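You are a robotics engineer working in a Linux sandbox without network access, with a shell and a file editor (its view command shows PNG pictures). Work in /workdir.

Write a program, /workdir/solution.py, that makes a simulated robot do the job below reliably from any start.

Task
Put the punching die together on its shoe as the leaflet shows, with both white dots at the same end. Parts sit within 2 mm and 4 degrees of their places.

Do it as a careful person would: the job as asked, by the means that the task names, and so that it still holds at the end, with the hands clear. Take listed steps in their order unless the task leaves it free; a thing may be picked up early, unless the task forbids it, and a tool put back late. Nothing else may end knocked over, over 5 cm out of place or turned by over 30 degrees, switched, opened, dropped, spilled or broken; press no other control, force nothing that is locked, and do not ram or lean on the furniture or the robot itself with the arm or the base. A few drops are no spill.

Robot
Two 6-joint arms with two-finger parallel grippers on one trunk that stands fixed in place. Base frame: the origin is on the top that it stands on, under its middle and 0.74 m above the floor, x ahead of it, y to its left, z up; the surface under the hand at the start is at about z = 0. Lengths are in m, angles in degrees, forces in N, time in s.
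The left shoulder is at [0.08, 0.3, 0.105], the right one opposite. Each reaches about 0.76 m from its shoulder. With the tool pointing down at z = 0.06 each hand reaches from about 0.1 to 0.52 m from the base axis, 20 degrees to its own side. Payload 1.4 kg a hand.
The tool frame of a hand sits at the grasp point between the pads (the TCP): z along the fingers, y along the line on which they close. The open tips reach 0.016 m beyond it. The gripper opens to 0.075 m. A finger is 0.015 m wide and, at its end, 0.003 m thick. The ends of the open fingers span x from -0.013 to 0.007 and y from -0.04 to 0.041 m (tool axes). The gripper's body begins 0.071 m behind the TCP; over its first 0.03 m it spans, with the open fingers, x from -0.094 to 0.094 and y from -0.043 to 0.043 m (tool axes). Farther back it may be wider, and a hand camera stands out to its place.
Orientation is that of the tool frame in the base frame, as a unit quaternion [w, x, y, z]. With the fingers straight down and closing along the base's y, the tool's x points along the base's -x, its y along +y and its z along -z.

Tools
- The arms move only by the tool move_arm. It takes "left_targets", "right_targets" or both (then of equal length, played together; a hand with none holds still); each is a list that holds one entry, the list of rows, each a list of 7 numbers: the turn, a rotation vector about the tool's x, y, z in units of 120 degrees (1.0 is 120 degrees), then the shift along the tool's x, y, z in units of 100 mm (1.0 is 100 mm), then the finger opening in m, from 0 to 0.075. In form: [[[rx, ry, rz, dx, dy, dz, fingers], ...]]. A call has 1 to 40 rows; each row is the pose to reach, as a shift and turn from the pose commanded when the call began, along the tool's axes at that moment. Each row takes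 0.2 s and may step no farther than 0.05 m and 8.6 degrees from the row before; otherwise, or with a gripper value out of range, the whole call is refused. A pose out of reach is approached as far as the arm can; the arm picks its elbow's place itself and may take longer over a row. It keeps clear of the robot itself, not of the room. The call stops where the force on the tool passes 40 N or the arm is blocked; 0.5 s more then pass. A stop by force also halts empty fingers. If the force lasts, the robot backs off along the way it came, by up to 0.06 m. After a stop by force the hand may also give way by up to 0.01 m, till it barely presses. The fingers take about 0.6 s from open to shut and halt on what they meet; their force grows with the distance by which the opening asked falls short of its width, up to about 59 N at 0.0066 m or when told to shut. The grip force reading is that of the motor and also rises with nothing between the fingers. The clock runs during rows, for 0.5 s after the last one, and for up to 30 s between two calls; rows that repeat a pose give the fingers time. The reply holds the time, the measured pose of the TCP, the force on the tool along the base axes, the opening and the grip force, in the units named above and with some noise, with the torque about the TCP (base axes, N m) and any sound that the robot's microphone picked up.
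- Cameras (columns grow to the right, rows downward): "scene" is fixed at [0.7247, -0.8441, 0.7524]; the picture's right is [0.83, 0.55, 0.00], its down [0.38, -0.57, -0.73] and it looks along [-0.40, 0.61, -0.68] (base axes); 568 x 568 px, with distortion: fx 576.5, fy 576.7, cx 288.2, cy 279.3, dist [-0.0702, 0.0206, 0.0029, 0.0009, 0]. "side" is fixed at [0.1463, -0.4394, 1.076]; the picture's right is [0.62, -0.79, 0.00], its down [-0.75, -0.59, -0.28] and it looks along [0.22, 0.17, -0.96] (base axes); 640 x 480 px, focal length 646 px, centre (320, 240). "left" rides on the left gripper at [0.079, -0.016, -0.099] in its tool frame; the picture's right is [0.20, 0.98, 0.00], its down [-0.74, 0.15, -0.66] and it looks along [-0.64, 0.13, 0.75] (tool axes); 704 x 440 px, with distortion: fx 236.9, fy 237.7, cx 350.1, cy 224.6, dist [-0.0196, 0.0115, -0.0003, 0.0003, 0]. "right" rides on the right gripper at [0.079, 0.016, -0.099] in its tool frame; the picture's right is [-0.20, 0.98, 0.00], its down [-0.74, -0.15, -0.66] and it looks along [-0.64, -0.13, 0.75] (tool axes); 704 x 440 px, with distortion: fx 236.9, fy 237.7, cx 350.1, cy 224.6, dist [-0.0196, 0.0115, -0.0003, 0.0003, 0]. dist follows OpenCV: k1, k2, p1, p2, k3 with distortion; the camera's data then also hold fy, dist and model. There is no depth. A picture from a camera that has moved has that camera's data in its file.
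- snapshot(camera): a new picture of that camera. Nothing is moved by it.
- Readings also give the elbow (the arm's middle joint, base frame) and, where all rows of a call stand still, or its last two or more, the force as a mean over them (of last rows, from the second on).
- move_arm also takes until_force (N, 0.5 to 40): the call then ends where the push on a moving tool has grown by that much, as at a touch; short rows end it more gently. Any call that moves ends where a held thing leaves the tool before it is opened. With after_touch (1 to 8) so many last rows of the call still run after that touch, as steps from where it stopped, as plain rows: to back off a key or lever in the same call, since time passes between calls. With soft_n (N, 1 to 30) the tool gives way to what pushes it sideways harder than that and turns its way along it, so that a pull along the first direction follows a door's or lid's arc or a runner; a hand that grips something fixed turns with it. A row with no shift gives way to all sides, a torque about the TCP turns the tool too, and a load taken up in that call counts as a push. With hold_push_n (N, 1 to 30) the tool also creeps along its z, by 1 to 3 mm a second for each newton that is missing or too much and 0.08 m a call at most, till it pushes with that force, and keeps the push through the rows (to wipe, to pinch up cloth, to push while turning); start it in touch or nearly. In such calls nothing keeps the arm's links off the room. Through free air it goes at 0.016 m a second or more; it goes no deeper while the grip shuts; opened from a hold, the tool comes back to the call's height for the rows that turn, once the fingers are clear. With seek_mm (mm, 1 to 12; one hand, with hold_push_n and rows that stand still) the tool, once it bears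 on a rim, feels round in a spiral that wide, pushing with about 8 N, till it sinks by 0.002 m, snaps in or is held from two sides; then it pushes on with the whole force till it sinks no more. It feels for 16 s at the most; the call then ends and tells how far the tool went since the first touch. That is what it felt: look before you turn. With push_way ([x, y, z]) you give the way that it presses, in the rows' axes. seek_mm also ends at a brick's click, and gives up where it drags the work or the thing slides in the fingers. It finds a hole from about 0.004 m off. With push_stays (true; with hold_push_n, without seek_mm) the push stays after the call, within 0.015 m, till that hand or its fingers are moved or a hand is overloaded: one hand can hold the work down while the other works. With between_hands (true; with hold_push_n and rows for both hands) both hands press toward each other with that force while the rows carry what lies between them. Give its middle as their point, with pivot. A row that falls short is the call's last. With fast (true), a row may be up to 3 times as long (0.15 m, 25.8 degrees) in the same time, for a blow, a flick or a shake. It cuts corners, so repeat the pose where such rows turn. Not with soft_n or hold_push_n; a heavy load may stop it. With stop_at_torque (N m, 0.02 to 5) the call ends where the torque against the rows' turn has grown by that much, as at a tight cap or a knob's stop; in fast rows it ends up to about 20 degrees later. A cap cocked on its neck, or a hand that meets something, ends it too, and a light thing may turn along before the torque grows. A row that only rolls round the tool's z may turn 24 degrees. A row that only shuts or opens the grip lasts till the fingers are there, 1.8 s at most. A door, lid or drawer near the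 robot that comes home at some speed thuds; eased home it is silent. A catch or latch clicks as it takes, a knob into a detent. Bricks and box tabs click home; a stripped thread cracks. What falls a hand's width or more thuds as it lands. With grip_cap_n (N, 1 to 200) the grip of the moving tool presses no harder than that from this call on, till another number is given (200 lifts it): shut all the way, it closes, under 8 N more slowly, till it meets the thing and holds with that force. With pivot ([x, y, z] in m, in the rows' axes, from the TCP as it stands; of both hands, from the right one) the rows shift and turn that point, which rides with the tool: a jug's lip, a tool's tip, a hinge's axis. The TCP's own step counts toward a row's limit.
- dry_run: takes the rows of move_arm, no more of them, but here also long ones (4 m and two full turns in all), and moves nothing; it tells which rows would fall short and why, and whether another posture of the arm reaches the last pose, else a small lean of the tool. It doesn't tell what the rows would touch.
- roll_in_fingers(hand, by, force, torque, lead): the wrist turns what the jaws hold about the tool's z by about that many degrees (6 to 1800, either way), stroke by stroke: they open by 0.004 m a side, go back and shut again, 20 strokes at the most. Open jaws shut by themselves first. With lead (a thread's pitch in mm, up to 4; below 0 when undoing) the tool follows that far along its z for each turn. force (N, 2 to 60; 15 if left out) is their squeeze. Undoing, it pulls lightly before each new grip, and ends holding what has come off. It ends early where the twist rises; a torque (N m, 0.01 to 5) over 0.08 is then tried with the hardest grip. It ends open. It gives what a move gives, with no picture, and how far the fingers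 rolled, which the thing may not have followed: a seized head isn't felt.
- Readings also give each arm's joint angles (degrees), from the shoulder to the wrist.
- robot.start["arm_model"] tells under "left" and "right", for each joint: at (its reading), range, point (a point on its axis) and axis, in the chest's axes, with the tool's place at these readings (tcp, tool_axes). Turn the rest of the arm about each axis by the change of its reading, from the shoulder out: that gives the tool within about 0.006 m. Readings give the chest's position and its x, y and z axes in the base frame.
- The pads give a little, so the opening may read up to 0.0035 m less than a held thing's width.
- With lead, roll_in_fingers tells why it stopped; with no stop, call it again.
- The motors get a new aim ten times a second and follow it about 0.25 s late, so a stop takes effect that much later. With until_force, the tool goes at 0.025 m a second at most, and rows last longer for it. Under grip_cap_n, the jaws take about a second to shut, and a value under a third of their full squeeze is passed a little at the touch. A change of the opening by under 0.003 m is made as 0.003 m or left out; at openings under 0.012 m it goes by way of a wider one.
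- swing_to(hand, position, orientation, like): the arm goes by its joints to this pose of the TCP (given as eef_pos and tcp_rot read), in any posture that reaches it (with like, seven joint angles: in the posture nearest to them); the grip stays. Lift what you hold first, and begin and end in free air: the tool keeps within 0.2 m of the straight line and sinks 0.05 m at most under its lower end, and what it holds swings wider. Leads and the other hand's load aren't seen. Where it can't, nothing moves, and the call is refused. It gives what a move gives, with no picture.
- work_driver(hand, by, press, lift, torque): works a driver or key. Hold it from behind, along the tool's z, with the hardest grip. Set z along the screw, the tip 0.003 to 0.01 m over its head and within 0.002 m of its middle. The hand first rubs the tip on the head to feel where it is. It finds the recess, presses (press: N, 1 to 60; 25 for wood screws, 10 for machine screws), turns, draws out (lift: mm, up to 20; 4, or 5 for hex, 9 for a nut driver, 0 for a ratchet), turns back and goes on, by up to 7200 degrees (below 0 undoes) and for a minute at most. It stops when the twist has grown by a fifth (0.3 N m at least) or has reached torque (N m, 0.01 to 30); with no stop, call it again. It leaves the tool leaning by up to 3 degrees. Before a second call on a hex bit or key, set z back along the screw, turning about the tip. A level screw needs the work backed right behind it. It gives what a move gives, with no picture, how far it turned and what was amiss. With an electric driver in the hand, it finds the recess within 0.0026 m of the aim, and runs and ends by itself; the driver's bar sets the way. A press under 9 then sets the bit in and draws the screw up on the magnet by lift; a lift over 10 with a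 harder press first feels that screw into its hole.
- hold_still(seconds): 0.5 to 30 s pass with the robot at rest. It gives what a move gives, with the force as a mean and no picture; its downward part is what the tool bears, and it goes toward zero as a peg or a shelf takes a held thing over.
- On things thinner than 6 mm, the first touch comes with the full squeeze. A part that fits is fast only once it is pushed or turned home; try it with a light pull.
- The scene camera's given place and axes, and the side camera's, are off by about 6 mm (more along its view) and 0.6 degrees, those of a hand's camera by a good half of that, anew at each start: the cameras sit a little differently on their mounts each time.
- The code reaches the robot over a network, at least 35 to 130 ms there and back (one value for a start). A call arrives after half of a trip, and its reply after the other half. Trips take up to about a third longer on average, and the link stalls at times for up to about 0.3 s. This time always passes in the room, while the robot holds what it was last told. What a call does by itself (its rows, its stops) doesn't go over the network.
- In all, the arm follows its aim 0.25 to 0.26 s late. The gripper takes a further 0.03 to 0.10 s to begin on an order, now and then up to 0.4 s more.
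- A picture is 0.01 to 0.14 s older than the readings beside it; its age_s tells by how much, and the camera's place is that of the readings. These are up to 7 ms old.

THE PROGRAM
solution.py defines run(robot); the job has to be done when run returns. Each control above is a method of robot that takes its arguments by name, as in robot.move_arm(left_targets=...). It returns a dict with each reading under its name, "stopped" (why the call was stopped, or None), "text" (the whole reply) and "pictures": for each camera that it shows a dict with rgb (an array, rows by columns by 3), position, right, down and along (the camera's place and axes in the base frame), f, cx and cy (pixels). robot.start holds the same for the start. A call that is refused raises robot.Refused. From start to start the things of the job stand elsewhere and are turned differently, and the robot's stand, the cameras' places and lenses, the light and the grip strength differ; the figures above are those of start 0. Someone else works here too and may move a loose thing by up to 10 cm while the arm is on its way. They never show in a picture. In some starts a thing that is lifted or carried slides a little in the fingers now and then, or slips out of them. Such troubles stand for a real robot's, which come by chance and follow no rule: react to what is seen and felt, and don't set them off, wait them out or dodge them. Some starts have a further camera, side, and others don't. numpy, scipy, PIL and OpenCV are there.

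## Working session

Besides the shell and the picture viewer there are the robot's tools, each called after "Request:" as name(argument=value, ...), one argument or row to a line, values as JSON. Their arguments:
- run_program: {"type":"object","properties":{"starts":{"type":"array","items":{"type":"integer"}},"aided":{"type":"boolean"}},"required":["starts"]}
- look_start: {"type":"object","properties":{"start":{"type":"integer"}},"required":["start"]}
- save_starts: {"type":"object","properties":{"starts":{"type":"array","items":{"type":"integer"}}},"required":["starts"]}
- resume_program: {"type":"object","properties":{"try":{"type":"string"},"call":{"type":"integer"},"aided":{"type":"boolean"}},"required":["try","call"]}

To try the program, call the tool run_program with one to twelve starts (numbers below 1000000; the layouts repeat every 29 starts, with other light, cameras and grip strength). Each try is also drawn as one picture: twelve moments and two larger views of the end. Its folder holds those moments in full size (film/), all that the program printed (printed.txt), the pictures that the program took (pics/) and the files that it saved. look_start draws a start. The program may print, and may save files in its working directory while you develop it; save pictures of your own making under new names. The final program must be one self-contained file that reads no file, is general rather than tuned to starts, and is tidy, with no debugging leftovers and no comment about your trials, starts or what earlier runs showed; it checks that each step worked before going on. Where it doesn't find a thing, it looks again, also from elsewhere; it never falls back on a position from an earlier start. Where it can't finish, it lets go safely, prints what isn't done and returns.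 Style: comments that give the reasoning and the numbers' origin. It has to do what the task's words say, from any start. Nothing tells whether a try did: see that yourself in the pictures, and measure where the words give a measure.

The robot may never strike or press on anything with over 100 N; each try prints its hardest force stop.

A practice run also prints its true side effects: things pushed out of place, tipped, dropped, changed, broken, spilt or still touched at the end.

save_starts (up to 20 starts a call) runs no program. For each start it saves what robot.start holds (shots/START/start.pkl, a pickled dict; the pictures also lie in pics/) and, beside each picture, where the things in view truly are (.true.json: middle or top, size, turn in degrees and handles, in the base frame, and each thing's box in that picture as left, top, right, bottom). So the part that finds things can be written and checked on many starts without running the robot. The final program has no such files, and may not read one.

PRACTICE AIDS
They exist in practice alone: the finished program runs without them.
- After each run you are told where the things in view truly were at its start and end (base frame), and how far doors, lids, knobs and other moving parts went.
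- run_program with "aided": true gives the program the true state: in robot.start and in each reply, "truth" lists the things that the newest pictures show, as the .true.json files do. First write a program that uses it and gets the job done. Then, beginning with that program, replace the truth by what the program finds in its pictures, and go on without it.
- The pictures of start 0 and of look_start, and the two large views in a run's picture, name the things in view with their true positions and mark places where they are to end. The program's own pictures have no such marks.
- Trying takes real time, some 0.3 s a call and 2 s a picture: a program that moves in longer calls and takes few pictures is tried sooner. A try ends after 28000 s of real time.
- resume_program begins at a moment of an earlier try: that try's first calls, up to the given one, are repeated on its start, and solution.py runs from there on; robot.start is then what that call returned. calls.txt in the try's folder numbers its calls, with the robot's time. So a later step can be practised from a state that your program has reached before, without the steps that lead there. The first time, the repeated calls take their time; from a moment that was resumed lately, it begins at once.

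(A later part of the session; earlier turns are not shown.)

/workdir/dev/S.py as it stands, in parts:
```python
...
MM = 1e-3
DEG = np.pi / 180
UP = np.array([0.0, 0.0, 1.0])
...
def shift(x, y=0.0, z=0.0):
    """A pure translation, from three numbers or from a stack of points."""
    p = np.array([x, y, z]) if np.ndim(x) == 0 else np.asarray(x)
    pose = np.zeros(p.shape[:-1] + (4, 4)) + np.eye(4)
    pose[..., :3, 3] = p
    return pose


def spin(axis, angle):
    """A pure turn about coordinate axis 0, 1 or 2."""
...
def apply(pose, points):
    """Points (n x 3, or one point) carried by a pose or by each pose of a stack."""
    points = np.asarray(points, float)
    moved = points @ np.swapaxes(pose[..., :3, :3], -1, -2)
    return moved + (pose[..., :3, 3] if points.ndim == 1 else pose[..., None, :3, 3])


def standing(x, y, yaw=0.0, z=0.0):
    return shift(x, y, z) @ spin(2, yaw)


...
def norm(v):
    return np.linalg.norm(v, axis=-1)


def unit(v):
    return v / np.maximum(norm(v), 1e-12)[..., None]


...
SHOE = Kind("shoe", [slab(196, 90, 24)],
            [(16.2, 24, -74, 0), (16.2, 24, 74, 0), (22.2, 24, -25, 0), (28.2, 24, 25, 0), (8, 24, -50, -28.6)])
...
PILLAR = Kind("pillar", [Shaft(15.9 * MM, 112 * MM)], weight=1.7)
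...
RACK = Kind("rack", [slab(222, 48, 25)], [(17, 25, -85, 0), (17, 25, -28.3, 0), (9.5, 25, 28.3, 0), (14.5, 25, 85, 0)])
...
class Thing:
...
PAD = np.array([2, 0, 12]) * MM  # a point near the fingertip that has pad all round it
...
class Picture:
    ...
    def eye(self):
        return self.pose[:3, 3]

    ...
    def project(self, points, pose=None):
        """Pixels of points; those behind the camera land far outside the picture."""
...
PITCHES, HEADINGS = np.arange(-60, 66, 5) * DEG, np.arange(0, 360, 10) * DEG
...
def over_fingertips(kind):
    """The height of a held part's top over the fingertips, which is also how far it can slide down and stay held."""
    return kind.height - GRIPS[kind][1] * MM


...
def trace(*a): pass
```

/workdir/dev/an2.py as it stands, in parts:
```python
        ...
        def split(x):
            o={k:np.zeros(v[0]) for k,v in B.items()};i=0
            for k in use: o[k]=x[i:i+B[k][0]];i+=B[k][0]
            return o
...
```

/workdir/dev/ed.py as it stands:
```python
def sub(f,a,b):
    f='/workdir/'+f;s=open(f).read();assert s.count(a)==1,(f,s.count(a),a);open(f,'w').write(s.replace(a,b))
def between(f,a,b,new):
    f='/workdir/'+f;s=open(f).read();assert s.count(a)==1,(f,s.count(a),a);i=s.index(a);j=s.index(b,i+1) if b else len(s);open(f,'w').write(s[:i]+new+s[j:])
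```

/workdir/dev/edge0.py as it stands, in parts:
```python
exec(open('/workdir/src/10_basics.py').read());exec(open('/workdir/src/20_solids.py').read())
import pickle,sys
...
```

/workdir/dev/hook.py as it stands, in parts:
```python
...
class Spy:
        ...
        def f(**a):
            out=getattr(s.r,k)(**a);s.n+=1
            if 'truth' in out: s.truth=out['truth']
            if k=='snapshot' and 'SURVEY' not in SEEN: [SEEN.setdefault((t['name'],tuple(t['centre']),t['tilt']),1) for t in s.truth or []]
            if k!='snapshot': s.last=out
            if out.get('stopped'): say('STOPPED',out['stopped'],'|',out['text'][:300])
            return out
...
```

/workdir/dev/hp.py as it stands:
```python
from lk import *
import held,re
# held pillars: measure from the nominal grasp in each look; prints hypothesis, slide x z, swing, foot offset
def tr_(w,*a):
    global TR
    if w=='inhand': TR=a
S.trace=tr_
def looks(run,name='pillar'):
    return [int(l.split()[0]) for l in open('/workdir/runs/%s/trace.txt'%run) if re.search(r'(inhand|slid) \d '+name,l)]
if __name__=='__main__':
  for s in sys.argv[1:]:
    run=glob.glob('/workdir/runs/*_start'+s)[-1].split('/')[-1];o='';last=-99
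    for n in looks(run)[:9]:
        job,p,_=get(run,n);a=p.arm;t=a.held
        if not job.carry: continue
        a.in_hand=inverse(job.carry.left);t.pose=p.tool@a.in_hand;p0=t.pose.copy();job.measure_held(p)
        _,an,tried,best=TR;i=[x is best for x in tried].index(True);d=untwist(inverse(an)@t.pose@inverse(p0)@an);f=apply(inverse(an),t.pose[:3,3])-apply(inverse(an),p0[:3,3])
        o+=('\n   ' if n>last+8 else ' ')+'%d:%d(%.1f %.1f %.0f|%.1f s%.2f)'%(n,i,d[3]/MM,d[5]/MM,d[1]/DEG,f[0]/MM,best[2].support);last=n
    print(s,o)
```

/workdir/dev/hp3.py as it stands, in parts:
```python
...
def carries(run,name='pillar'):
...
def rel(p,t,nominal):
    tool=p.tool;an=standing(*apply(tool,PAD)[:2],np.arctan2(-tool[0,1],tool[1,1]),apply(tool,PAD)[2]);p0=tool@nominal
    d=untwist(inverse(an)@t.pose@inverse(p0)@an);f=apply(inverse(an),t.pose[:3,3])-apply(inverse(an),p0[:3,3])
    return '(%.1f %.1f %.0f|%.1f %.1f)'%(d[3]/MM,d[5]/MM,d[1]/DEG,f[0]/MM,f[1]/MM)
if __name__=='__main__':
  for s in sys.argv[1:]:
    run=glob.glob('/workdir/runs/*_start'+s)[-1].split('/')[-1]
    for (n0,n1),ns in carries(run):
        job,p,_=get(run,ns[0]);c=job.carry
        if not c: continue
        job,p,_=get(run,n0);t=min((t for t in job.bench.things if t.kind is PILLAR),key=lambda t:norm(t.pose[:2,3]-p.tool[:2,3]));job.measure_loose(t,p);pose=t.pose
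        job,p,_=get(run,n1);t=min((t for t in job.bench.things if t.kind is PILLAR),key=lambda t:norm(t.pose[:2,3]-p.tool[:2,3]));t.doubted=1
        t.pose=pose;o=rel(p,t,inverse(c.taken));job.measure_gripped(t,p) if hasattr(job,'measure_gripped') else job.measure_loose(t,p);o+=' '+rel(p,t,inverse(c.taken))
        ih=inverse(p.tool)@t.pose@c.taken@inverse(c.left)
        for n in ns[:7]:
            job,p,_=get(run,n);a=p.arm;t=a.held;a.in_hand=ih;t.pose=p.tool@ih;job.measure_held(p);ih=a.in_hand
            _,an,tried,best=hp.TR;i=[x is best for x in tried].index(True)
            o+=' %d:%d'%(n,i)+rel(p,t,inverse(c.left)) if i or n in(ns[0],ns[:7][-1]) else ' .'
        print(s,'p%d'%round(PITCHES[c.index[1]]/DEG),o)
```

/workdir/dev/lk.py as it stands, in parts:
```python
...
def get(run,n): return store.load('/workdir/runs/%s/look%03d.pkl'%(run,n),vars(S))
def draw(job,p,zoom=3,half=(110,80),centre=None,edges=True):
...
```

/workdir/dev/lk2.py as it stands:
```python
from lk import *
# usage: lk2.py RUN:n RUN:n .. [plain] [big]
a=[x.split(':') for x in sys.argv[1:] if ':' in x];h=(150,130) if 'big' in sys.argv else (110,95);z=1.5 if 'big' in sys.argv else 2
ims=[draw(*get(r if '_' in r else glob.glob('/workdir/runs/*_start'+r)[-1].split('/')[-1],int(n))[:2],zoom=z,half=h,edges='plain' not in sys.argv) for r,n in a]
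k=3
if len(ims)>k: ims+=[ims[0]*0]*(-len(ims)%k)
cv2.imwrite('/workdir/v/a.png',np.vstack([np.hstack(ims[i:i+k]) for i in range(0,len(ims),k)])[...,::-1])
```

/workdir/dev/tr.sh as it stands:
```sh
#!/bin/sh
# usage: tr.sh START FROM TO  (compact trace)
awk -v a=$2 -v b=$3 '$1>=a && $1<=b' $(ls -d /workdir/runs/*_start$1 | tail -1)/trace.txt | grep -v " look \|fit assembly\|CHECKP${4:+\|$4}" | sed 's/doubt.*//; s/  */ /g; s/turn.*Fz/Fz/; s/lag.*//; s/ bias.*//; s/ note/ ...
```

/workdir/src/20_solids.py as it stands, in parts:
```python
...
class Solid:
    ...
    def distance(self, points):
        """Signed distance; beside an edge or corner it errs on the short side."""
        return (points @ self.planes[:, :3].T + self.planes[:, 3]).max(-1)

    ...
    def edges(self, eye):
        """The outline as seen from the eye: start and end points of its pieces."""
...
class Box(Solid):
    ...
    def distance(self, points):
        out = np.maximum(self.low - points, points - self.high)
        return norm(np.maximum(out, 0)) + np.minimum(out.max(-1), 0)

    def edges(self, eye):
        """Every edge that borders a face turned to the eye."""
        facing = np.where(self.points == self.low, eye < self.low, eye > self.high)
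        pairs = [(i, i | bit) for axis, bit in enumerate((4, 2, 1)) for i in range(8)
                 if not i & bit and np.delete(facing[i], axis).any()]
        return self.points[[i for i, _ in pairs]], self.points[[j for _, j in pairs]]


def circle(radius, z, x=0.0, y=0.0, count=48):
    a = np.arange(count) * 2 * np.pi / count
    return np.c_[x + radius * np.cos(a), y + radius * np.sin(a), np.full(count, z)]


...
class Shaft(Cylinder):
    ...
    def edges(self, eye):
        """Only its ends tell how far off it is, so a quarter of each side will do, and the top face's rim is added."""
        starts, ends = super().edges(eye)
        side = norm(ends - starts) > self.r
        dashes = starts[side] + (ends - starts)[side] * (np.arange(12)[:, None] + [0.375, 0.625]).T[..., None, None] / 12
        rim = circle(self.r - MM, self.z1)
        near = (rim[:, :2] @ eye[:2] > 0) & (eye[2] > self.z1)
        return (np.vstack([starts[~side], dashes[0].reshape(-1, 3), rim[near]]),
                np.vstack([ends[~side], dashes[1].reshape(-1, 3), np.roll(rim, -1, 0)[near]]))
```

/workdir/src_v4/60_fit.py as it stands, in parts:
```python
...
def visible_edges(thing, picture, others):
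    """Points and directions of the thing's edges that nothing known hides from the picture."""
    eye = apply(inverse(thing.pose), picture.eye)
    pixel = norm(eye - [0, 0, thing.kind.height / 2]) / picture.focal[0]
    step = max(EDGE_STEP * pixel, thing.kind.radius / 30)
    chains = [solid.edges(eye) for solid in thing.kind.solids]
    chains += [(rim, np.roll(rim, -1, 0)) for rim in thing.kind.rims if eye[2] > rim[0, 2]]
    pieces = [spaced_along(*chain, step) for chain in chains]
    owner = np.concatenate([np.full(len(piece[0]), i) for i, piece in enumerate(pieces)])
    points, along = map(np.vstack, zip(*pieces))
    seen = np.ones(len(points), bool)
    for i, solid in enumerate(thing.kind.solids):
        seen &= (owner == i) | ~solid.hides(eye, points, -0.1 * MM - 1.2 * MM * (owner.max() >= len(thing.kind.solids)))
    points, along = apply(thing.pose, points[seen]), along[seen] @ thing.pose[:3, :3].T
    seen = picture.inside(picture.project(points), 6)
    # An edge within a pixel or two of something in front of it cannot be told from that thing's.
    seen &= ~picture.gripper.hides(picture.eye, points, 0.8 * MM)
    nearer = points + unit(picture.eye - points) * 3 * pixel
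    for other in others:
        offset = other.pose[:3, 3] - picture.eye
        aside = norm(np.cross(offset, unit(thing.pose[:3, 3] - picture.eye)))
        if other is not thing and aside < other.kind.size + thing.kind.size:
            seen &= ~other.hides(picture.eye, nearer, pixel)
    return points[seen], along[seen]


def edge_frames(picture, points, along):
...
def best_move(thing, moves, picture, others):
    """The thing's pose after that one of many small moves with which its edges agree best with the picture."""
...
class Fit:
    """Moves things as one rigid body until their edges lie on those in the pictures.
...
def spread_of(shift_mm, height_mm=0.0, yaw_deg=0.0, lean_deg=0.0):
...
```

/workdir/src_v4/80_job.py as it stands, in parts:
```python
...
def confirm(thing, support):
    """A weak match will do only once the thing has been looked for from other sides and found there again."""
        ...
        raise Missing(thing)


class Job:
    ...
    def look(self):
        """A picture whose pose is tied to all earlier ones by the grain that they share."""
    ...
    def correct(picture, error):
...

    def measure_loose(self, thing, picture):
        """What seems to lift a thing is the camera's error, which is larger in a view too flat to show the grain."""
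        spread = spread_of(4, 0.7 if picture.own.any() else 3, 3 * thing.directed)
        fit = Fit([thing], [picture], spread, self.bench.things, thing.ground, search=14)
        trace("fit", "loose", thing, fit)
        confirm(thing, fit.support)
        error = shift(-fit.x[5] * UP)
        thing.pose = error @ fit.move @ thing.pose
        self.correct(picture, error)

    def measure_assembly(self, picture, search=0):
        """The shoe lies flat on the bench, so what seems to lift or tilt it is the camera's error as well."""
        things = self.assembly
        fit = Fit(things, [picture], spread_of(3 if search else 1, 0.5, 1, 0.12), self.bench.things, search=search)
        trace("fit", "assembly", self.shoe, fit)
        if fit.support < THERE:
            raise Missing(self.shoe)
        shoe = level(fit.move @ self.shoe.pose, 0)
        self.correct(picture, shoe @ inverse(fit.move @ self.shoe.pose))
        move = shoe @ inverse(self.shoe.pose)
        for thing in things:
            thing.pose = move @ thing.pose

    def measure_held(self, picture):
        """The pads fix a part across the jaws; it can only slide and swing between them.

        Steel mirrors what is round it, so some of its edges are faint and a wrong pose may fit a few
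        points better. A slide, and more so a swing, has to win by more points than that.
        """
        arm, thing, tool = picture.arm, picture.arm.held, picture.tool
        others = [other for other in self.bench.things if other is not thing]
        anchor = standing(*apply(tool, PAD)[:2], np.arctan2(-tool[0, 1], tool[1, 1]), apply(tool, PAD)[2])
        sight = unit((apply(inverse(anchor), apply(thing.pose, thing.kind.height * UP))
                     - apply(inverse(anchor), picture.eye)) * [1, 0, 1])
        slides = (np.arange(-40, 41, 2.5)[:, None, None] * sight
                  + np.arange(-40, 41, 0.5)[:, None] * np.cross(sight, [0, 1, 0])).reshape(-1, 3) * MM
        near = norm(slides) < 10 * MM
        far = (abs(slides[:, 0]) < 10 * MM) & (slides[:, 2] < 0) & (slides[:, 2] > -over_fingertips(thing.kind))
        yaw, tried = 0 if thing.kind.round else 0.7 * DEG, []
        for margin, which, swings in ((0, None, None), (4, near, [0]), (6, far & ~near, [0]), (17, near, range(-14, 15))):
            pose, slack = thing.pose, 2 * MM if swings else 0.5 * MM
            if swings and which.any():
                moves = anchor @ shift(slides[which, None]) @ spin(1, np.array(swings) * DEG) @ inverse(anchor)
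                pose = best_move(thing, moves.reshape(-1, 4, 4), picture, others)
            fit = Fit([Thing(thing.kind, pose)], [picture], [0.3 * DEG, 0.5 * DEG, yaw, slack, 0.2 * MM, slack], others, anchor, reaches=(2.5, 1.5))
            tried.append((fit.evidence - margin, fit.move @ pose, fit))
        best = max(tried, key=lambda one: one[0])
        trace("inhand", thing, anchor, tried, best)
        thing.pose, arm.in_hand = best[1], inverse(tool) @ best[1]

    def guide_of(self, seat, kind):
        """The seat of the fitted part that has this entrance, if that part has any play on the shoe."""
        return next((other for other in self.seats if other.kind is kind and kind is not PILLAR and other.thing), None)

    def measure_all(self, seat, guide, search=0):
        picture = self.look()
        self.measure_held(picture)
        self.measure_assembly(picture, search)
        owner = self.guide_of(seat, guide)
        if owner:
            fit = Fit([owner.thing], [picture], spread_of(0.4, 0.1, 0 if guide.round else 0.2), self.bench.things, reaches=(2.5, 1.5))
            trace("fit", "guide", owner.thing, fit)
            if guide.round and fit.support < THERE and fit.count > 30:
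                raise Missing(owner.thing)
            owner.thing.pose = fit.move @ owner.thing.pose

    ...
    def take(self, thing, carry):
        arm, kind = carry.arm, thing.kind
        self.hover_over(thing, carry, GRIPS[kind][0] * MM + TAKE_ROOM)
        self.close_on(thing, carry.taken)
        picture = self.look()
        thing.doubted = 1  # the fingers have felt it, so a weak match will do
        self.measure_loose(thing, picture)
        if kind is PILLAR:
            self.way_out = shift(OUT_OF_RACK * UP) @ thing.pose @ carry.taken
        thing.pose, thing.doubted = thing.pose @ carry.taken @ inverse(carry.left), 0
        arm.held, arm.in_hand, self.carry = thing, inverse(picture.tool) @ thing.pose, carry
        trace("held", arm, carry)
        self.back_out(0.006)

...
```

```bash
cd /workdir/dev
cat > x2.py <<'EOF'
from ed import *
between('src/20_solids.py','''        """Only its ends tell''','\n\n\n','''        """Its sides and foot mirror what is round them and are faint. So a quarter of each side will do, and its top counts twice."""
        starts, ends = super().edges(eye)
        side = norm(ends - starts) > self.r
        dashes = starts[side] + (ends - starts)[side] * (np.arange(12)[:, None] + [0.375, 0.625]).T[..., None, None] / 12
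        rim = circle(self.r - MM, self.z1)
        top, near = ~side & (starts[:, 2] > self.z1 / 2), (rim[:, :2] @ eye[:2] > 0) & (eye[2] > self.z1)
        return [np.vstack([outline[~side], dash.reshape(-1, 3), outline[top], face[near], face[near]])
                for outline, dash, face in zip((starts, ends), dashes, (rim, np.roll(rim, -1, 0)))]''')
sub('src/60_fit.py','''    return points[seen], along[seen]

''','''    if thing.kind is PILLAR:  # a hole's dark rim would be taken for its faint foot
        rims = [apply(other.pose, rim) for other in others if other.kind in (SHOE, RACK) for rim in other.kind.rims]
        if rims:
            seen &= cdist(picture.project(points), picture.project(np.vstack(rims))).min(1) > 3
    return points[seen], along[seen]

''')
between('src/80_job.py','''    def measure_loose(self''','''    def measure_assembly''','''    def measure_loose(self, thing, picture, gripped=False):
        """What seems to lift a thing is the camera's error, which is larger in a view too flat to show the grain."""
        height, yaw = 0.7 if picture.own.any() else 3, 3 * thing.directed
        if gripped:
            thing.pose = shift(-apply(inverse(picture.tool), thing.middle)[1] * picture.tool[:3, 1] * [1, 1, 0]) @ thing.pose
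        fit = Fit([thing], [picture], spread_of(4, height, yaw), self.bench.things, thing.ground, search=14)
        if gripped:  # the jaws have centred it and hardly moved it otherwise, unless the picture clearly says so
            near = Fit([thing], [picture], spread_of(1, height, yaw), self.bench.things, thing.ground)
            fit = fit if fit.evidence > near.evidence + 8 else near
        trace("fit", "loose", thing, fit)
        confirm(thing, fit.support)
        error = shift(-fit.x[5] * UP)
        thing.pose = error @ fit.move @ thing.pose
        self.correct(picture, error)

''')
between('src/80_job.py','''    def measure_held(self''','''    def guide_of''','''    def measure_held(self, picture, pushed=False):
        """The pads fix a part across the jaws; it can only slide and swing between them.

        Steel mirrors what is round it, so some of its edges are faint and a wrong pose may fit a few
        points better. Each way of moving has to win by so many points: the fewer, the likelier it is.
        A part's weight draws it straight down, and only a push is likely to swing it.
        """
        arm, thing, tool = picture.arm, picture.arm.held, picture.tool
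        others = [other for other in self.bench.things if other is not thing]
        anchor = standing(*apply(tool, PAD)[:2], np.arctan2(-tool[0, 1], tool[1, 1]), apply(tool, PAD)[2])
        sight = unit((apply(inverse(anchor), apply(thing.pose, thing.kind.height * UP))
                     - apply(inverse(anchor), picture.eye)) * [1, 0, 1])
        slides = (np.arange(-10, 11, 2.5)[:, None, None] * sight
                  + np.arange(-10, 10.1, 0.5)[:, None] * np.cross(sight, [0, 1, 0])).reshape(-1, 3) * MM
        slides, swings = shift(slides[norm(slides) < 10 * MM]), spin(1, np.arange(-14, 14.1, 0.5) * DEG)
        drops = shift(np.outer(np.arange(-over_fingertips(thing.kind), 10 * MM, 0.4 * MM), UP))
        yaw, tried = 0 if thing.kind.round else 0.7 * DEG, []
        # The margin, the moves, and what they leave open: swing (degrees), forward and up (mm).
        for margin, moves, (swing, forward, up) in (
                (0, np.eye(4)[None], (0.3, 0.4, 0.5)), (4, drops, (0.3, 0.7, 2)), (8, slides, (0.5, 2, 2)),
                (3 if pushed else 10, swings, (1, 0.5, 0.5)), (20, slides[:, None] @ swings[::2], (0.5, 2, 2))):
            pose = best_move(thing, (anchor @ moves @ inverse(anchor)).reshape(-1, 4, 4), picture, others)
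            spread = [0.3 * DEG, swing * DEG, yaw, forward * MM, 0.2 * MM, up * MM]
            fit = Fit([Thing(thing.kind, pose)], [picture], spread, others, anchor, reaches=(2.5, 1.5))
            tried.append((fit.evidence - margin, fit.move @ pose, fit))
        best = max(tried, key=lambda one: one[0])
        trace("inhand", thing, anchor, tried, best)
        thing.pose, arm.in_hand = best[1], inverse(tool) @ best[1]

''')
sub('src/80_job.py','''        self.measure_loose(thing, picture)
        if kind''','''        self.measure_loose(thing, picture, gripped=True)
        if kind''')
sub('src/80_job.py','''    def measure_all(self, seat, guide, search=0):
        picture = self.look()
        self.measure_held(picture)''','''    def measure_all(self, seat, guide, search=0, pushed=False):
        picture = self.look()
        self.measure_held(picture, pushed)''')
sub('dev/hp3.py',"job.measure_gripped(t,p) if hasattr(job,'measure_gripped') else job.measure_loose(t,p)","job.measure_loose(t,p,True)")
sub('dev/hp3.py',"job.measure_loose(t,p);pose=t.pose","t.doubted=1;job.measure_loose(t,p);pose=t.pose;sup=hp.FIT.support")
sub('dev/hp3.py',"o=rel(p,t,inverse(c.taken));","o='s%.2f'%sup+rel(p,t,inverse(c.taken));")
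sub('dev/hp3.py',"job.measure_held(p);ih","job.measure_held(p,n in pushed);ih")
sub('dev/hp3.py',"    for (n0,n1),ns in carries(run):","    pushed=[int(l.split()[0]) for l in open('/workdir/runs/%s/trace.txt'%run) if 'note depth' in l]\n    for (n0,n1),ns in carries(run):")
sub('dev/hp.py',"    global TR\n","    global TR,FIT\n    if w=='fit': FIT=a[2]\n")
EOF
python3 x2.py; cd ..; ./go.sh none 0; cd dev; time python3 hp3.py 324 326 330 332 333 334 339 340 341 344 303 2>&1
```

```text
324 p15 s0.50(0.4 1.3 -0|0.4 -0.3) (1.0 1.2 -0|1.1 0.4) 127:0(1.1 1.4 0|1.1 0.6) 129:0(1.1 1.6 -0|1.1 0.7)
324 p25 s0.62(0.8 2.7 -0|1.2 0.1) (1.1 2.9 -0|1.5 0.3) 150:0(1.3 2.8 -0|1.7 0.5) . 156:0(1.4 2.9 -0|1.8 0.8)
326 p15 s0.55(-0.4 -1.3 0|-0.8 0.4) (-0.0 -1.5 0|-0.3 0.6) 131:0(0.2 -1.6 0|-0.4 0.5) 133:0(0.2 -1.7 1|-0.6 0.6)
326 p25 s0.59(2.5 0.7 -0|3.1 -0.4) (2.9 1.0 -0|3.4 0.2) 155:0(3.0 0.9 -0|3.4 0.1) . 163:3(3.1 0.4 7|-6.2 0.4) . 169:3(3.0 0.7 11|-12.1 0.6) . 175:3(3.5 0.8 14|-15.1 0.7)
330 p15 s0.62(-1.5 1.1 0|-1.6 -0.4) (-1.7 1.0 0|-1.8 0.2) 240:3(-1.6 0.8 3|-5.3 0.1) . . . . 254:0(-1.3 0.5 3|-5.4 -0.9)
330 p10 s0.56(-1.5 0.5 0|-1.6 -0.5) (-0.4 0.9 0|-0.5 -0.1) 274:0(-0.2 0.8 0|-0.3 -0.9) 276:0(-0.2 0.6 0|-0.5 -1.0)
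332 p15 s0.55(1.6 -2.1 0|1.6 -0.3) (1.7 -2.6 0|1.6 0.3) 151:0(1.8 -2.7 0|1.6 0.2) 153:0(2.0 -2.4 0|1.8 0.4)
332 p25 s0.60(1.7 -0.8 -0|1.8 -0.0) (2.0 -0.8 -0|2.1 0.2) 175:0(2.2 -0.7 -0|2.2 0.2) 177:0(2.3 -0.7 -0|2.6 0.1)
333 p20 s0.59(0.2 -0.5 0|-0.3 0.2) (0.8 -0.5 0|0.4 0.8) 135:0(1.0 -0.5 1|0.4 0.5) 137:0(1.2 -0.6 1|0.4 0.6)
334 p10 s0.55(0.4 -0.1 -0|0.5 -0.6) (1.0 0.1 -0|1.1 -0.7) 130:2(2.0 -3.1 -0|2.4 -0.7) 132:1(1.6 -3.0 -0|2.3 -0.6) 138:3(2.1 -2.4 -2|5.2 -0.6) 140:0(2.1 -2.4 -2|5.3 -0.4)
334 p10 s0.60(1.1 -0.9 0|0.8 -0.9) (1.6 -0.8 0|1.3 -0.8) 160:2(3.7 -2.2 1|2.4 -1.1) . . 168:0(3.9 -2.5 1|2.0 -0.9)
339 p25 s0.69(-2.1 1.5 -0|-2.0 0.2) (-1.4 1.6 -0|-1.4 -0.1) 126:0(-1.0 1.6 -0|-0.9 -0.4) 128:0(-0.9 1.5 -0|-0.9 -0.5)
339 p15 s0.68(-0.6 0.7 -0|-0.5 0.3) (-0.1 0.6 -0|-0.0 0.0) 148:0(0.3 0.6 -0|0.3 -0.3) . 154:3(0.7 0.3 2|-2.2 -0.6) . . . 166:0(1.2 0.1 3|-2.5 -0.5)
339 p50 s0.40(1.1 -0.0 -0|1.2 0.0) (-1.8 0.1 -0|-1.7 4.3) 235:0(-0.3 -1.6 -0|-0.0 4.3) . 243:0(-0.4 -1.5 -0|-0.0 4.1)
339 p-50 s0.64(-1.4 0.5 0|-1.4 0.5) (-0.8 -0.1 0|-0.8 0.7) 287:0(-0.5 0.9 0|-0.7 0.8) . . . 299:3(-0.5 0.2 -1|0.6 1.2) . 305:0(-0.7 -0.3 -1|0.4 1.5)
339 p15 s0.57(-1.0 0.5 0|-1.0 0.4) (-0.1 0.6 0|-0.1 0.0) 382:0(0.0 0.4 0|-0.3 -0.2) 384:0(0.1 0.3 0|-0.5 -0.4)
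340 p10 s0.51(-0.6 1.2 0|-0.7 0.4) (0.0 1.3 0|0.0 -0.2) 131:1(-0.2 1.1 -0|0.0 0.1) 133:0(-0.2 1.2 -0|0.4 0.2)
340 p15 s0.59(0.2 1.2 -0|0.4 0.7) (0.6 1.8 -0|0.8 0.0) 153:0(0.7 1.8 -0|1.3 0.2) . . . 167:3(1.0 1.6 2|-1.3 -0.3) . 173:0(1.1 1.5 2|-1.3 -0.3)
341 p15 s0.61(1.4 -0.3 0|1.4 -1.4) (1.5 0.2 0|1.5 -0.4) 132:1(1.7 -13.1 -0|1.8 -0.5) 134:0(1.9 -13.1 -0|1.9 -0.4)
341 p10 s0.46(1.6 0.8 -0|1.9 -1.3) (1.6 1.4 -0|1.9 0.1) 167:0(1.5 1.5 -0|2.0 -0.6) . . 176:0(1.3 1.8 -1|2.6 -0.6)
344 p10 s0.60(1.9 0.2 -0|2.0 0.4) (2.5 0.3 -0|2.6 -0.2) 165:0(2.8 0.4 -0|2.8 -0.0) 167:0(2.9 0.5 -0|3.0 -0.2)
344 p15 s0.64(0.5 -1.0 0|0.3 -0.6) (1.2 -0.8 0|1.0 -0.3) 189:0(1.4 -0.8 0|1.1 -0.6) 191:0(1.6 -0.9 0|1.0 -0.9)
303 p20 s0.57(-1.0 0.4 0|-1.1 0.5) (-0.6 0.5 0|-0.7 0.8) 135:0(-0.3 0.8 0|-0.4 0.6) . 141:3(-0.3 0.4 3|-4.7 0.4) . . 149:0(-0.2 0.3 3|-5.1 0.4)
303 p25 s0.65(0.9 1.6 -0|0.9 -0.3) (1.2 1.7 -0|1.2 0.4) 169:3(1.3 1.4 11|-15.2 0.8)
real	0m17.130s
user	0m15.813s
sys	0m1.709s
```

```bash
cd /workdir/dev && cat > x3.py <<'EOF'
from ed import *
sub('dev/hp3.py',"            o+=' %d:%d'","            if '%s:%d'%(s,n) in SHOW: print('   ',n,np.round([x[0] for x in tried]));IMS.append(np.vstack([draw(job,p,zoom=4,half=(24,20),edges=e,centre=apply(t.pose,z*UP)) for z in (t.kind.height-.002,0.002) for e in (0,1)]))\n            o+=' %d:%d'")
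sub('dev/hp3.py',"  for s in sys.argv[1:]:","  SHOW=[x for x in sys.argv if ':' in x];IMS=[]\n  for s in dict.fromkeys(x.split(':')[0] for x in sys.argv[1:]):")
open('hp3.py','a').write("  if IMS: cv2.imwrite('/workdir/v/a.png',np.hstack(IMS)[...,::-1])\n")
EOF
python3 x3.py; python3 hp3.py 330:240 334:130 334:138 334:160 303:169 339:154 340:167 | grep -v "^3"; cd ..; dev/tr.sh 330 237 258 "down\|push"
```

```text
    240 [23. 25. 23. 27. 14.]
    130 [17. 28. 29. 11. 21.]
    138 [26. 24. 20. 27.  8.]
    160 [34. 31. 35. 31. 21.]
    169 [14. -3. 11. 18.  9.]
    154 [30. 28. 29. 36. 21.]
    167 [33. 29. 18. 33.  6.]
237 fit loose pillar sup 0.43 n 65  [2.1 3.8 0.1] -0.07 
237 held off (tool axes) [0.1 -0.1 0.2] [3.4 1.2 0.4]
238 glide z50.2 rtz [0.5 -0.2 -0.4] Fz -0
239 travel right [33 35 53 77 1 -0] err [-1.3 -0.7 -0.1]
240 slid 1 pillar [-0.2 -0.1 -0.0] [2.1 -0.0 -3.5] ev [32 37 36 26] sup 0.48 n 123
242 slid 1 pillar [0.1 0.5 0.0] [-2.9 0.2 1.2] ev [35 37 10 26] sup 0.47 n 129
245 try 0 offset [0. 0.] tried [-0.06 0.72] deep 2.8 aside 0.1
246 inhand 0 pillar [0.0 0.0 0.0] [0.1 0.1 0.1] ev [35 25 9 19] sup 0.42 n 129
246 depth [1.69] off [0.58 1.55]
248 inhand 0 pillar [-0.0 0.2 0.0] [-0.0 0.1 -0.0] ev [39 35 7 21] sup 0.45 n 129
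251 try 1 offset [-0.3 -0.3] tried [-0.33 -0.21] deep 3.3 aside 0.1
252 inhand 0 pillar [0.2 0.2 0.0] [-0.1 0.0 0.0] ev [33 24 8 12] sup 0.40 n 130
252 depth [1.68] off [-0.82 1.42]
254 inhand 0 pillar [-0.1 -0.1 0.0] [0.1 -0.0 -0.0] ev [42 38 18 26] sup 0.48 n 129
257 try 2 offset [1.05 0.3 ] tried [0.75 0.39] deep 7.0 aside 0.8
```

View /workdir/v/a.png

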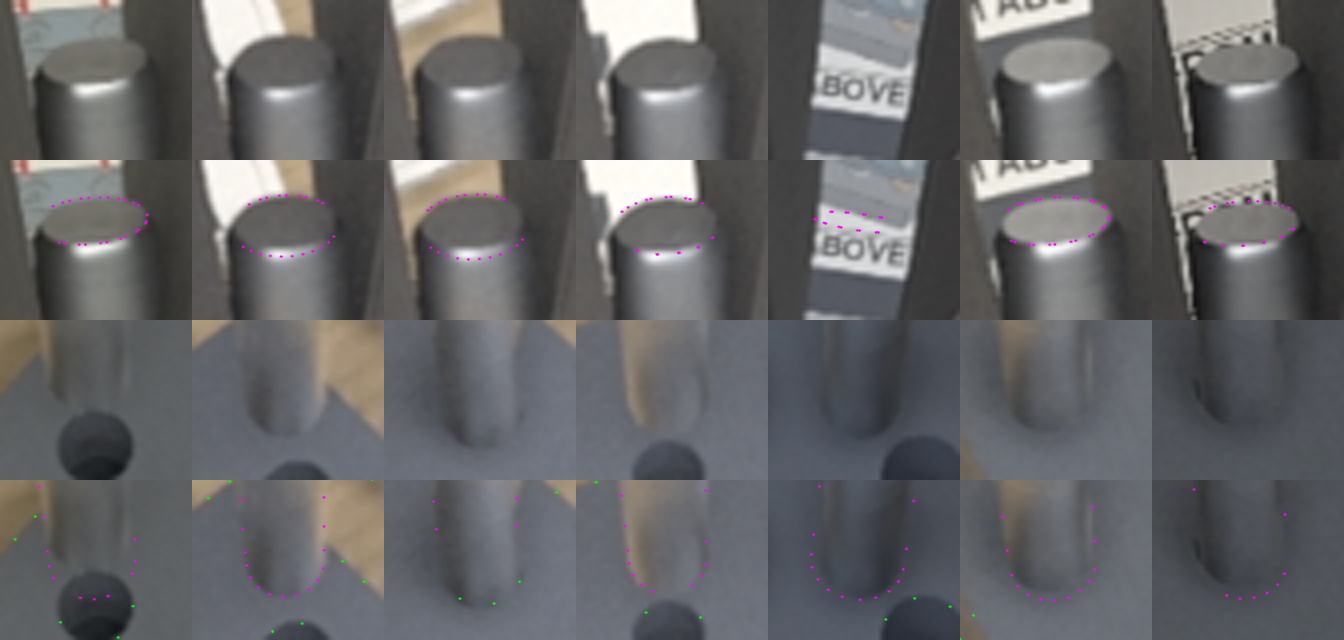

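```bash
cd /workdir/dev && cat > x2.py <<'EOF'
from ed import *
between('src/60_fit.py','''    if thing.kind is PILLAR:  # a hole''','''    return points[seen]''','''    for shoe in (other for other in others if other.kind is SHOE and thing.kind is PILLAR):
        # A hole behind a pillar's faint foot would be taken for it, and so would its own shadow.
        rays = points - picture.eye
        behind = points + rays * (SHOE.height - points[:, 2:]) / np.minimum(rays[:, 2:], -MM)
        holes = apply(shoe.pose, np.mean(SHOE.rims[:2], 1))
        seen &= (cdist(behind, holes).min(1) > 11 * MM) & (shoe.distance(points) > 10 * MM)
''')
sub('src/80_job.py',"(8, slides, (0.5, 2, 2)),","(12, slides, (0.5, 2, 2)),")
sub('src/80_job.py',"(3 if pushed else 10, swings","(3 if pushed else 14, swings")
sub('src/80_job.py',"(20, slides[:, None]","(22, slides[:, None]")
EOF
python3 x2.py; cd ..; ./go.sh none 0; cd dev; python3 hp3.py 326 330 334 339 340 341 303 | cut -c1-200;  python3 lk2.py 303:164 303:169 big; cd ..; dev/tr.sh 303 160 172
```

```text
326 p15 s0.52(-0.4 -1.3 0|-0.7 0.4) (0.0 -1.6 0|-0.3 0.7) 131:0(0.2 -1.6 0|-0.3 0.5) 133:0(0.3 -1.7 1|-0.6 0.6)
326 p25 s0.59(2.5 0.7 -0|3.0 -0.4) (2.9 1.0 -0|3.4 0.3) 155:0(2.9 0.9 -0|3.4 0.1) . 163:3(3.0 0.5 6|-5.7 0.4) . 169:3(3.0 0.7 11|-11.5 0.7) . 175:3(3.0 0.8 15|-17.0 0.8)
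330 p15 s0.60(-1.5 1.1 0|-1.6 -0.4) (-1.8 1.0 0|-1.9 0.3) 240:1(-1.1 1.4 0|-1.5 -0.3) . 246:3(-1.2 0.7 2|-4.1 -0.5) . . 254:0(-1.1 0.5 3|-4.5 -1.0)
330 p10 s0.55(-1.5 0.5 0|-1.6 -0.5) (-0.6 1.1 0|-0.8 -0.4) 274:0(-0.4 0.9 -0|-0.4 -0.8) 276:0(-0.3 0.7 0|-0.5 -0.9)
334 p10 s0.52(0.4 -0.1 -0|0.5 -0.6) (1.1 0.1 -0|1.2 -0.7) 130:1(1.6 -2.1 -0|1.7 -0.5) . 138:3(1.8 -2.2 -3|5.3 -0.4) 140:0(1.9 -2.2 -3|5.3 -0.4)
334 p10 s0.57(1.1 -0.9 0|0.8 -0.9) (1.6 -0.8 0|1.4 -0.8) 160:0(1.6 -0.9 0|1.3 -1.0) . 166:3(1.5 -1.4 3|-2.2 -0.8) 168:0(1.5 -1.4 3|-2.3 -0.8)
339 p25 s0.67(-2.1 1.5 -0|-2.1 0.2) (-1.4 1.6 -0|-1.4 -0.1) 126:0(-1.0 1.6 -0|-0.9 -0.4) 128:0(-0.9 1.5 -0|-0.9 -0.5)
339 p15 s0.66(-0.6 0.7 -0|-0.5 0.2) (-0.2 0.6 -0|-0.2 0.1) 148:0(-0.1 0.7 0|-0.4 -0.3) . 154:3(-0.0 0.3 3|-4.3 -0.3) . . . 166:0(0.2 0.2 4|-4.6 -0.3)
339 p50 s0.40(1.1 -0.0 -0|1.2 0.0) (-1.7 0.0 -0|-1.7 4.2) 235:0(-0.3 -1.6 -0|0.0 4.2) . 243:0(-0.3 -1.5 -0|0.0 4.1)
339 p-50 s0.54(-2.8 0.5 0|-2.8 0.6) (-2.3 0.5 0|-2.3 1.0) 287:0(0.1 2.5 0|-0.2 1.2) . . . . . 305:0(-0.3 1.2 0|-0.4 1.6)
339 p15 s0.57(-1.0 0.5 0|-1.0 0.4) (-0.1 0.6 0|-0.1 0.0) 382:0(0.0 0.4 0|-0.3 -0.2) 384:0(0.1 0.3 0|-0.5 -0.4)
340 p10 s0.49(-0.7 1.2 0|-0.7 0.4) (-0.2 1.3 0|-0.2 -0.1) 131:1(-0.5 1.2 -0|-0.2 0.1) 133:0(-0.5 1.3 -0|-0.1 0.2)
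340 p15 s0.57(0.2 1.2 -0|0.4 0.7) (0.5 1.8 -0|0.7 0.1) 153:0(0.6 1.8 -0|1.2 0.2) . . . 167:3(0.9 1.7 2|-1.4 -0.4) . 173:0(1.0 1.6 2|-1.4 -0.3)
341 p15 s0.58(1.4 -0.3 0|1.4 -1.4) (1.4 0.2 0|1.4 -0.5) 132:1(1.7 -13.1 -0|1.8 -0.5) 134:0(1.8 -13.0 -0|1.9 -0.5)
341 p10 s0.43(1.9 0.8 -0|2.2 -1.3) (2.1 1.2 -0|2.4 -0.1) 167:0(2.4 1.7 0|2.4 -0.8) . 174:3(2.4 1.0 2|0.3 -0.7) 176:0(2.5 0.7 2|0.1 -0.6)
303 p20 s0.55(-1.0 0.4 0|-1.1 0.5) (-0.6 0.5 0|-0.7 0.8) 135:0(-0.5 0.7 0|-0.7 0.7) . 141:3(-0.4 0.5 3|-4.7 0.5) . . 149:0(-0.3 0.4 3|-5.0 0.4)
303 p25 s0.63(0.9 1.6 -0|0.9 -0.3) (1.2 1.7 -0|1.2 0.4) 169:3(1.3 1.4 11|-15.2 0.8)
160 travel left [11 42 40 71 -0 -1] err [-0.3 1.9 -0.2]
161 fit loose pillar sup 0.65 n 120  [0.2 -1.5 -0.0] -0.01 
162 down z130.8 rtz [0.3 0.1 0.3] Fz 2
163 glide z98.5 rtz [-0.4 -0.4 -0.3] Fz -4
164 push z93.7 rtz [-0.4 0.1 -1.0] Fz 3
165 width 15.1 of 15.9
166 fit loose pillar sup 0.62 n 83  [3.4 1.9 0.6] 0.08 
166 held off (tool axes) [-0.1 0.0 -0.3] [4.5 -0.9 0.4]
167 glide z41.3 rtz [-2.1 -0.3 -2.5] Fz 2
168 travel left [-42 1 101 51 1 0] err [9.9 -1.3 7.9]
169 slid 1 pillar [0.6 0.2 0.0] [-3.3 -0.2 9.3] ev [68 68 33] sup 0.69 n 132
170 push z46.7 rtz [24.5 7.6 10.2] Fz 15
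170 TROUBLE the pillar binds | width 14.8 tool [338 63 146]Traceback (most recent call last):
  File "/workdir/dev/lk2.py", line 4, in <module>
    ims=[draw(*get(r if '_' in r else glob.glob('/workdir/runs/*_start'+r)[-1].split('/')[-1],int(n))[:2],zoom=z,half=h,edges='plain' not in sys.argv) for r,n in a]
               ~~~^^^^^^^^^^^^^^^^^^^^^^^^^^^^^^^^^^^^^^^^^^^^^^^^^^^^^^^^^^^^^^^^^^^^^^^^^^^^^^^^^^^
  File "/workdir/dev/lk.py", line 5, in get
    def get(run,n): return store.load('/workdir/runs/%s/look%03d.pkl'%(run,n),vars(S))
                           ~~~~~~~~~~^^^^^^^^^^^^^^^^^^^^^^^^^^^^^^^^^^^^^^^^^^^^^^^^^
  File "/workdir/dev/store.py", line 28, in load
    with open(path,'rb') as f: return U(f).load()
         ~~~~^^^^^^^^^^^
FileNotFoundError: [Errno 2] No such file or directory: '/workdir/runs/023_start303/look164.pkl'
```

View /workdir/v/a.png

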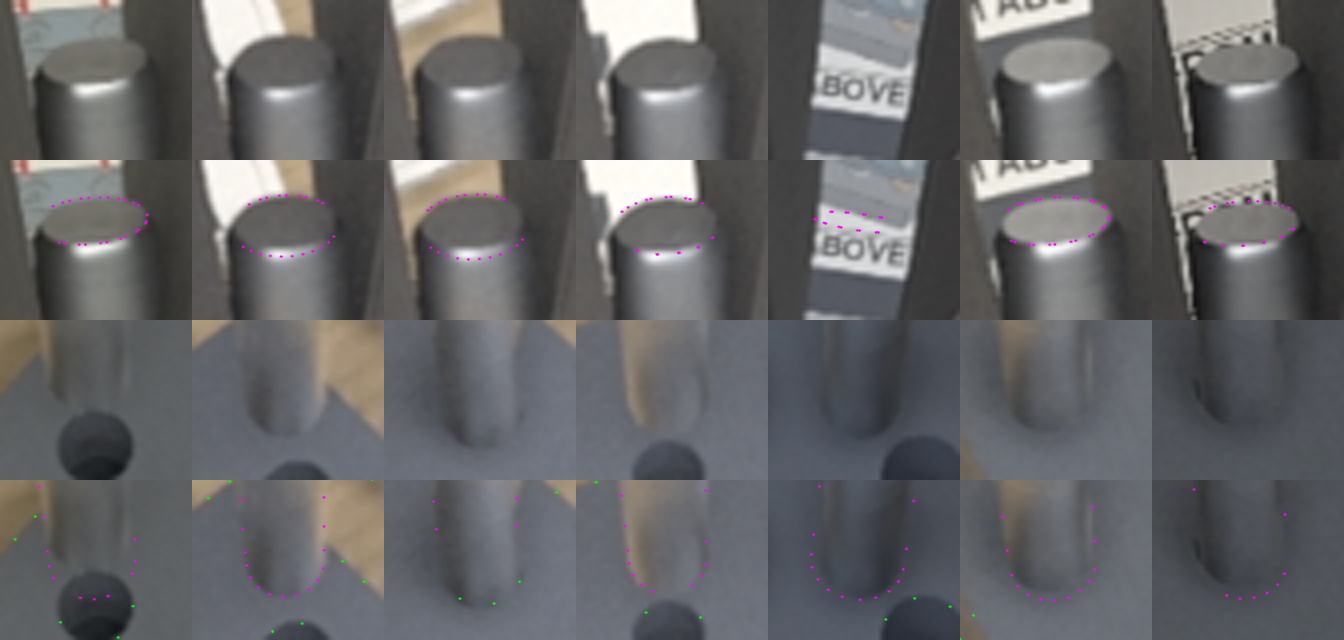

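```bash
cd /workdir/dev && cat > hp4.py <<'EOF'
from hp3 import *
def patch(p,c,h=(9,9)): return cv2.getRectSubPix(np.log(p.rgb.mean(2,dtype=np.float32)+10),(2*h[0]+1,2*h[1]+1),tuple(map(float,c)))
for s in sys.argv[1:]:
    run=glob.glob('/workdir/runs/*_start'+s)[-1].split('/')[-1]
    pushed=[int(l.split()[0]) for l in open('/workdir/runs/%s/trace.txt'%run) if 'note depth' in l]
    for (n0,n1),ns in carries(run)[:2]:
        job,p,_=get(run,ns[0]);c=job.carry
        job,p0,_=get(run,n1);t=min((t for t in job.bench.things if t.kind is PILLAR),key=lambda t:norm(t.pose[:2,3]-p0.tool[:2,3]))
        top=apply(t.pose,.112*UP);ce=p0.project(top+unit((p0.eye-top)*[1,1,0])*.006);o=''
        for n in ns[:8]:
            job,p,_=get(run,n);a=patch(p0,ce,(7,6));b=patch(p,ce,(9,46));m=cv2.matchTemplate(b,a,cv2.TM_CCOEFF_NORMED)
            i,j=np.unravel_index(m.argmax(),m.shape);i=np.clip(i,1,len(m)-2);d=i-40+.5*(m[i-1,j]-m[i+1,j])/(m[i-1,j]-2*m[i,j]+m[i+1,j])
            o+=' %d%s:%.1f(%.2f)'%(n,'P'*(n in pushed),d,m.max());ce=ce+[j-2,d];p0=p
        print(s,'p%d'%round(PITCHES[c.index[1]]/DEG),o)
EOF
python3 hp4.py 324 326 330 332 334 339 340 341 344 303; python3 lk2.py 303:166 303:169 big
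```

```text
324 p15  127:0.1(0.91) 129:0.1(1.00)
324 p25  150:-13.9(0.68) 152:-0.3(1.00) 156P:-0.3(1.00)
326 p15  131:0.2(0.87) 133:-0.0(1.00)
326 p25  155:-14.2(0.67) 157:-6.6(1.00) 163P:0.1(1.00) 165:-7.9(1.00) 169P:-1.4(1.00) 171:-1.9(1.00) 175P:-2.5(1.00) 177:0.0(1.00)
330 p15  240:0.0(0.93) 242:0.1(0.98) 246P:0.1(1.00) 248:-0.0(1.00) 252P:0.0(1.00) 254:-0.0(1.00)
330 p10  274:-0.2(0.95) 276:0.0(1.00)
332 p15  151:0.1(0.84) 153:-0.0(1.00)
332 p25  175:-11.3(0.58) 177:0.0(1.00)
334 p10  130:-4.0(0.95) 132:-0.0(1.00) 138P:0.0(1.00) 140:0.0(1.00)
334 p10  160:-0.0(0.93) 162:0.0(1.00) 166P:0.1(1.00) 168:0.0(1.00)
339 p25  126:-0.5(0.87) 128:-0.1(1.00)
339 p15  148:0.1(0.89) 150:0.2(0.96) 154P:0.8(0.99) 156:0.0(1.00) 160P:0.0(1.00) 162:-0.0(1.00) 166P:0.3(0.99) 168:0.0(1.00)
340 p10  131:0.1(0.94) 133:0.0(1.00)
340 p15  153:-0.0(0.93) 155:0.1(0.98) 160P:0.0(1.00) 162:-0.0(1.00) 167P:0.0(1.00) 169:-0.0(1.00) 173P:0.0(1.00) 175:-0.0(1.00)
341 p15  132:-23.2(0.90) 134:-0.1(0.99)
341 p10  167:-0.1(0.95) 169:0.0(0.99) 174P:0.0(1.00) 176:0.0(1.00)
344 p10  165:0.0(0.96) 167:-0.0(1.00)
344 p15  189:0.0(0.91) 191:0.1(0.97)
303 p20  135:0.0(0.96) 137:0.0(1.00) 141P:0.6(0.98) 143:0.1(1.00) 147P:0.1(1.00) 149:-0.0(1.00)
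303 p25  169:-19.8(0.65)
```

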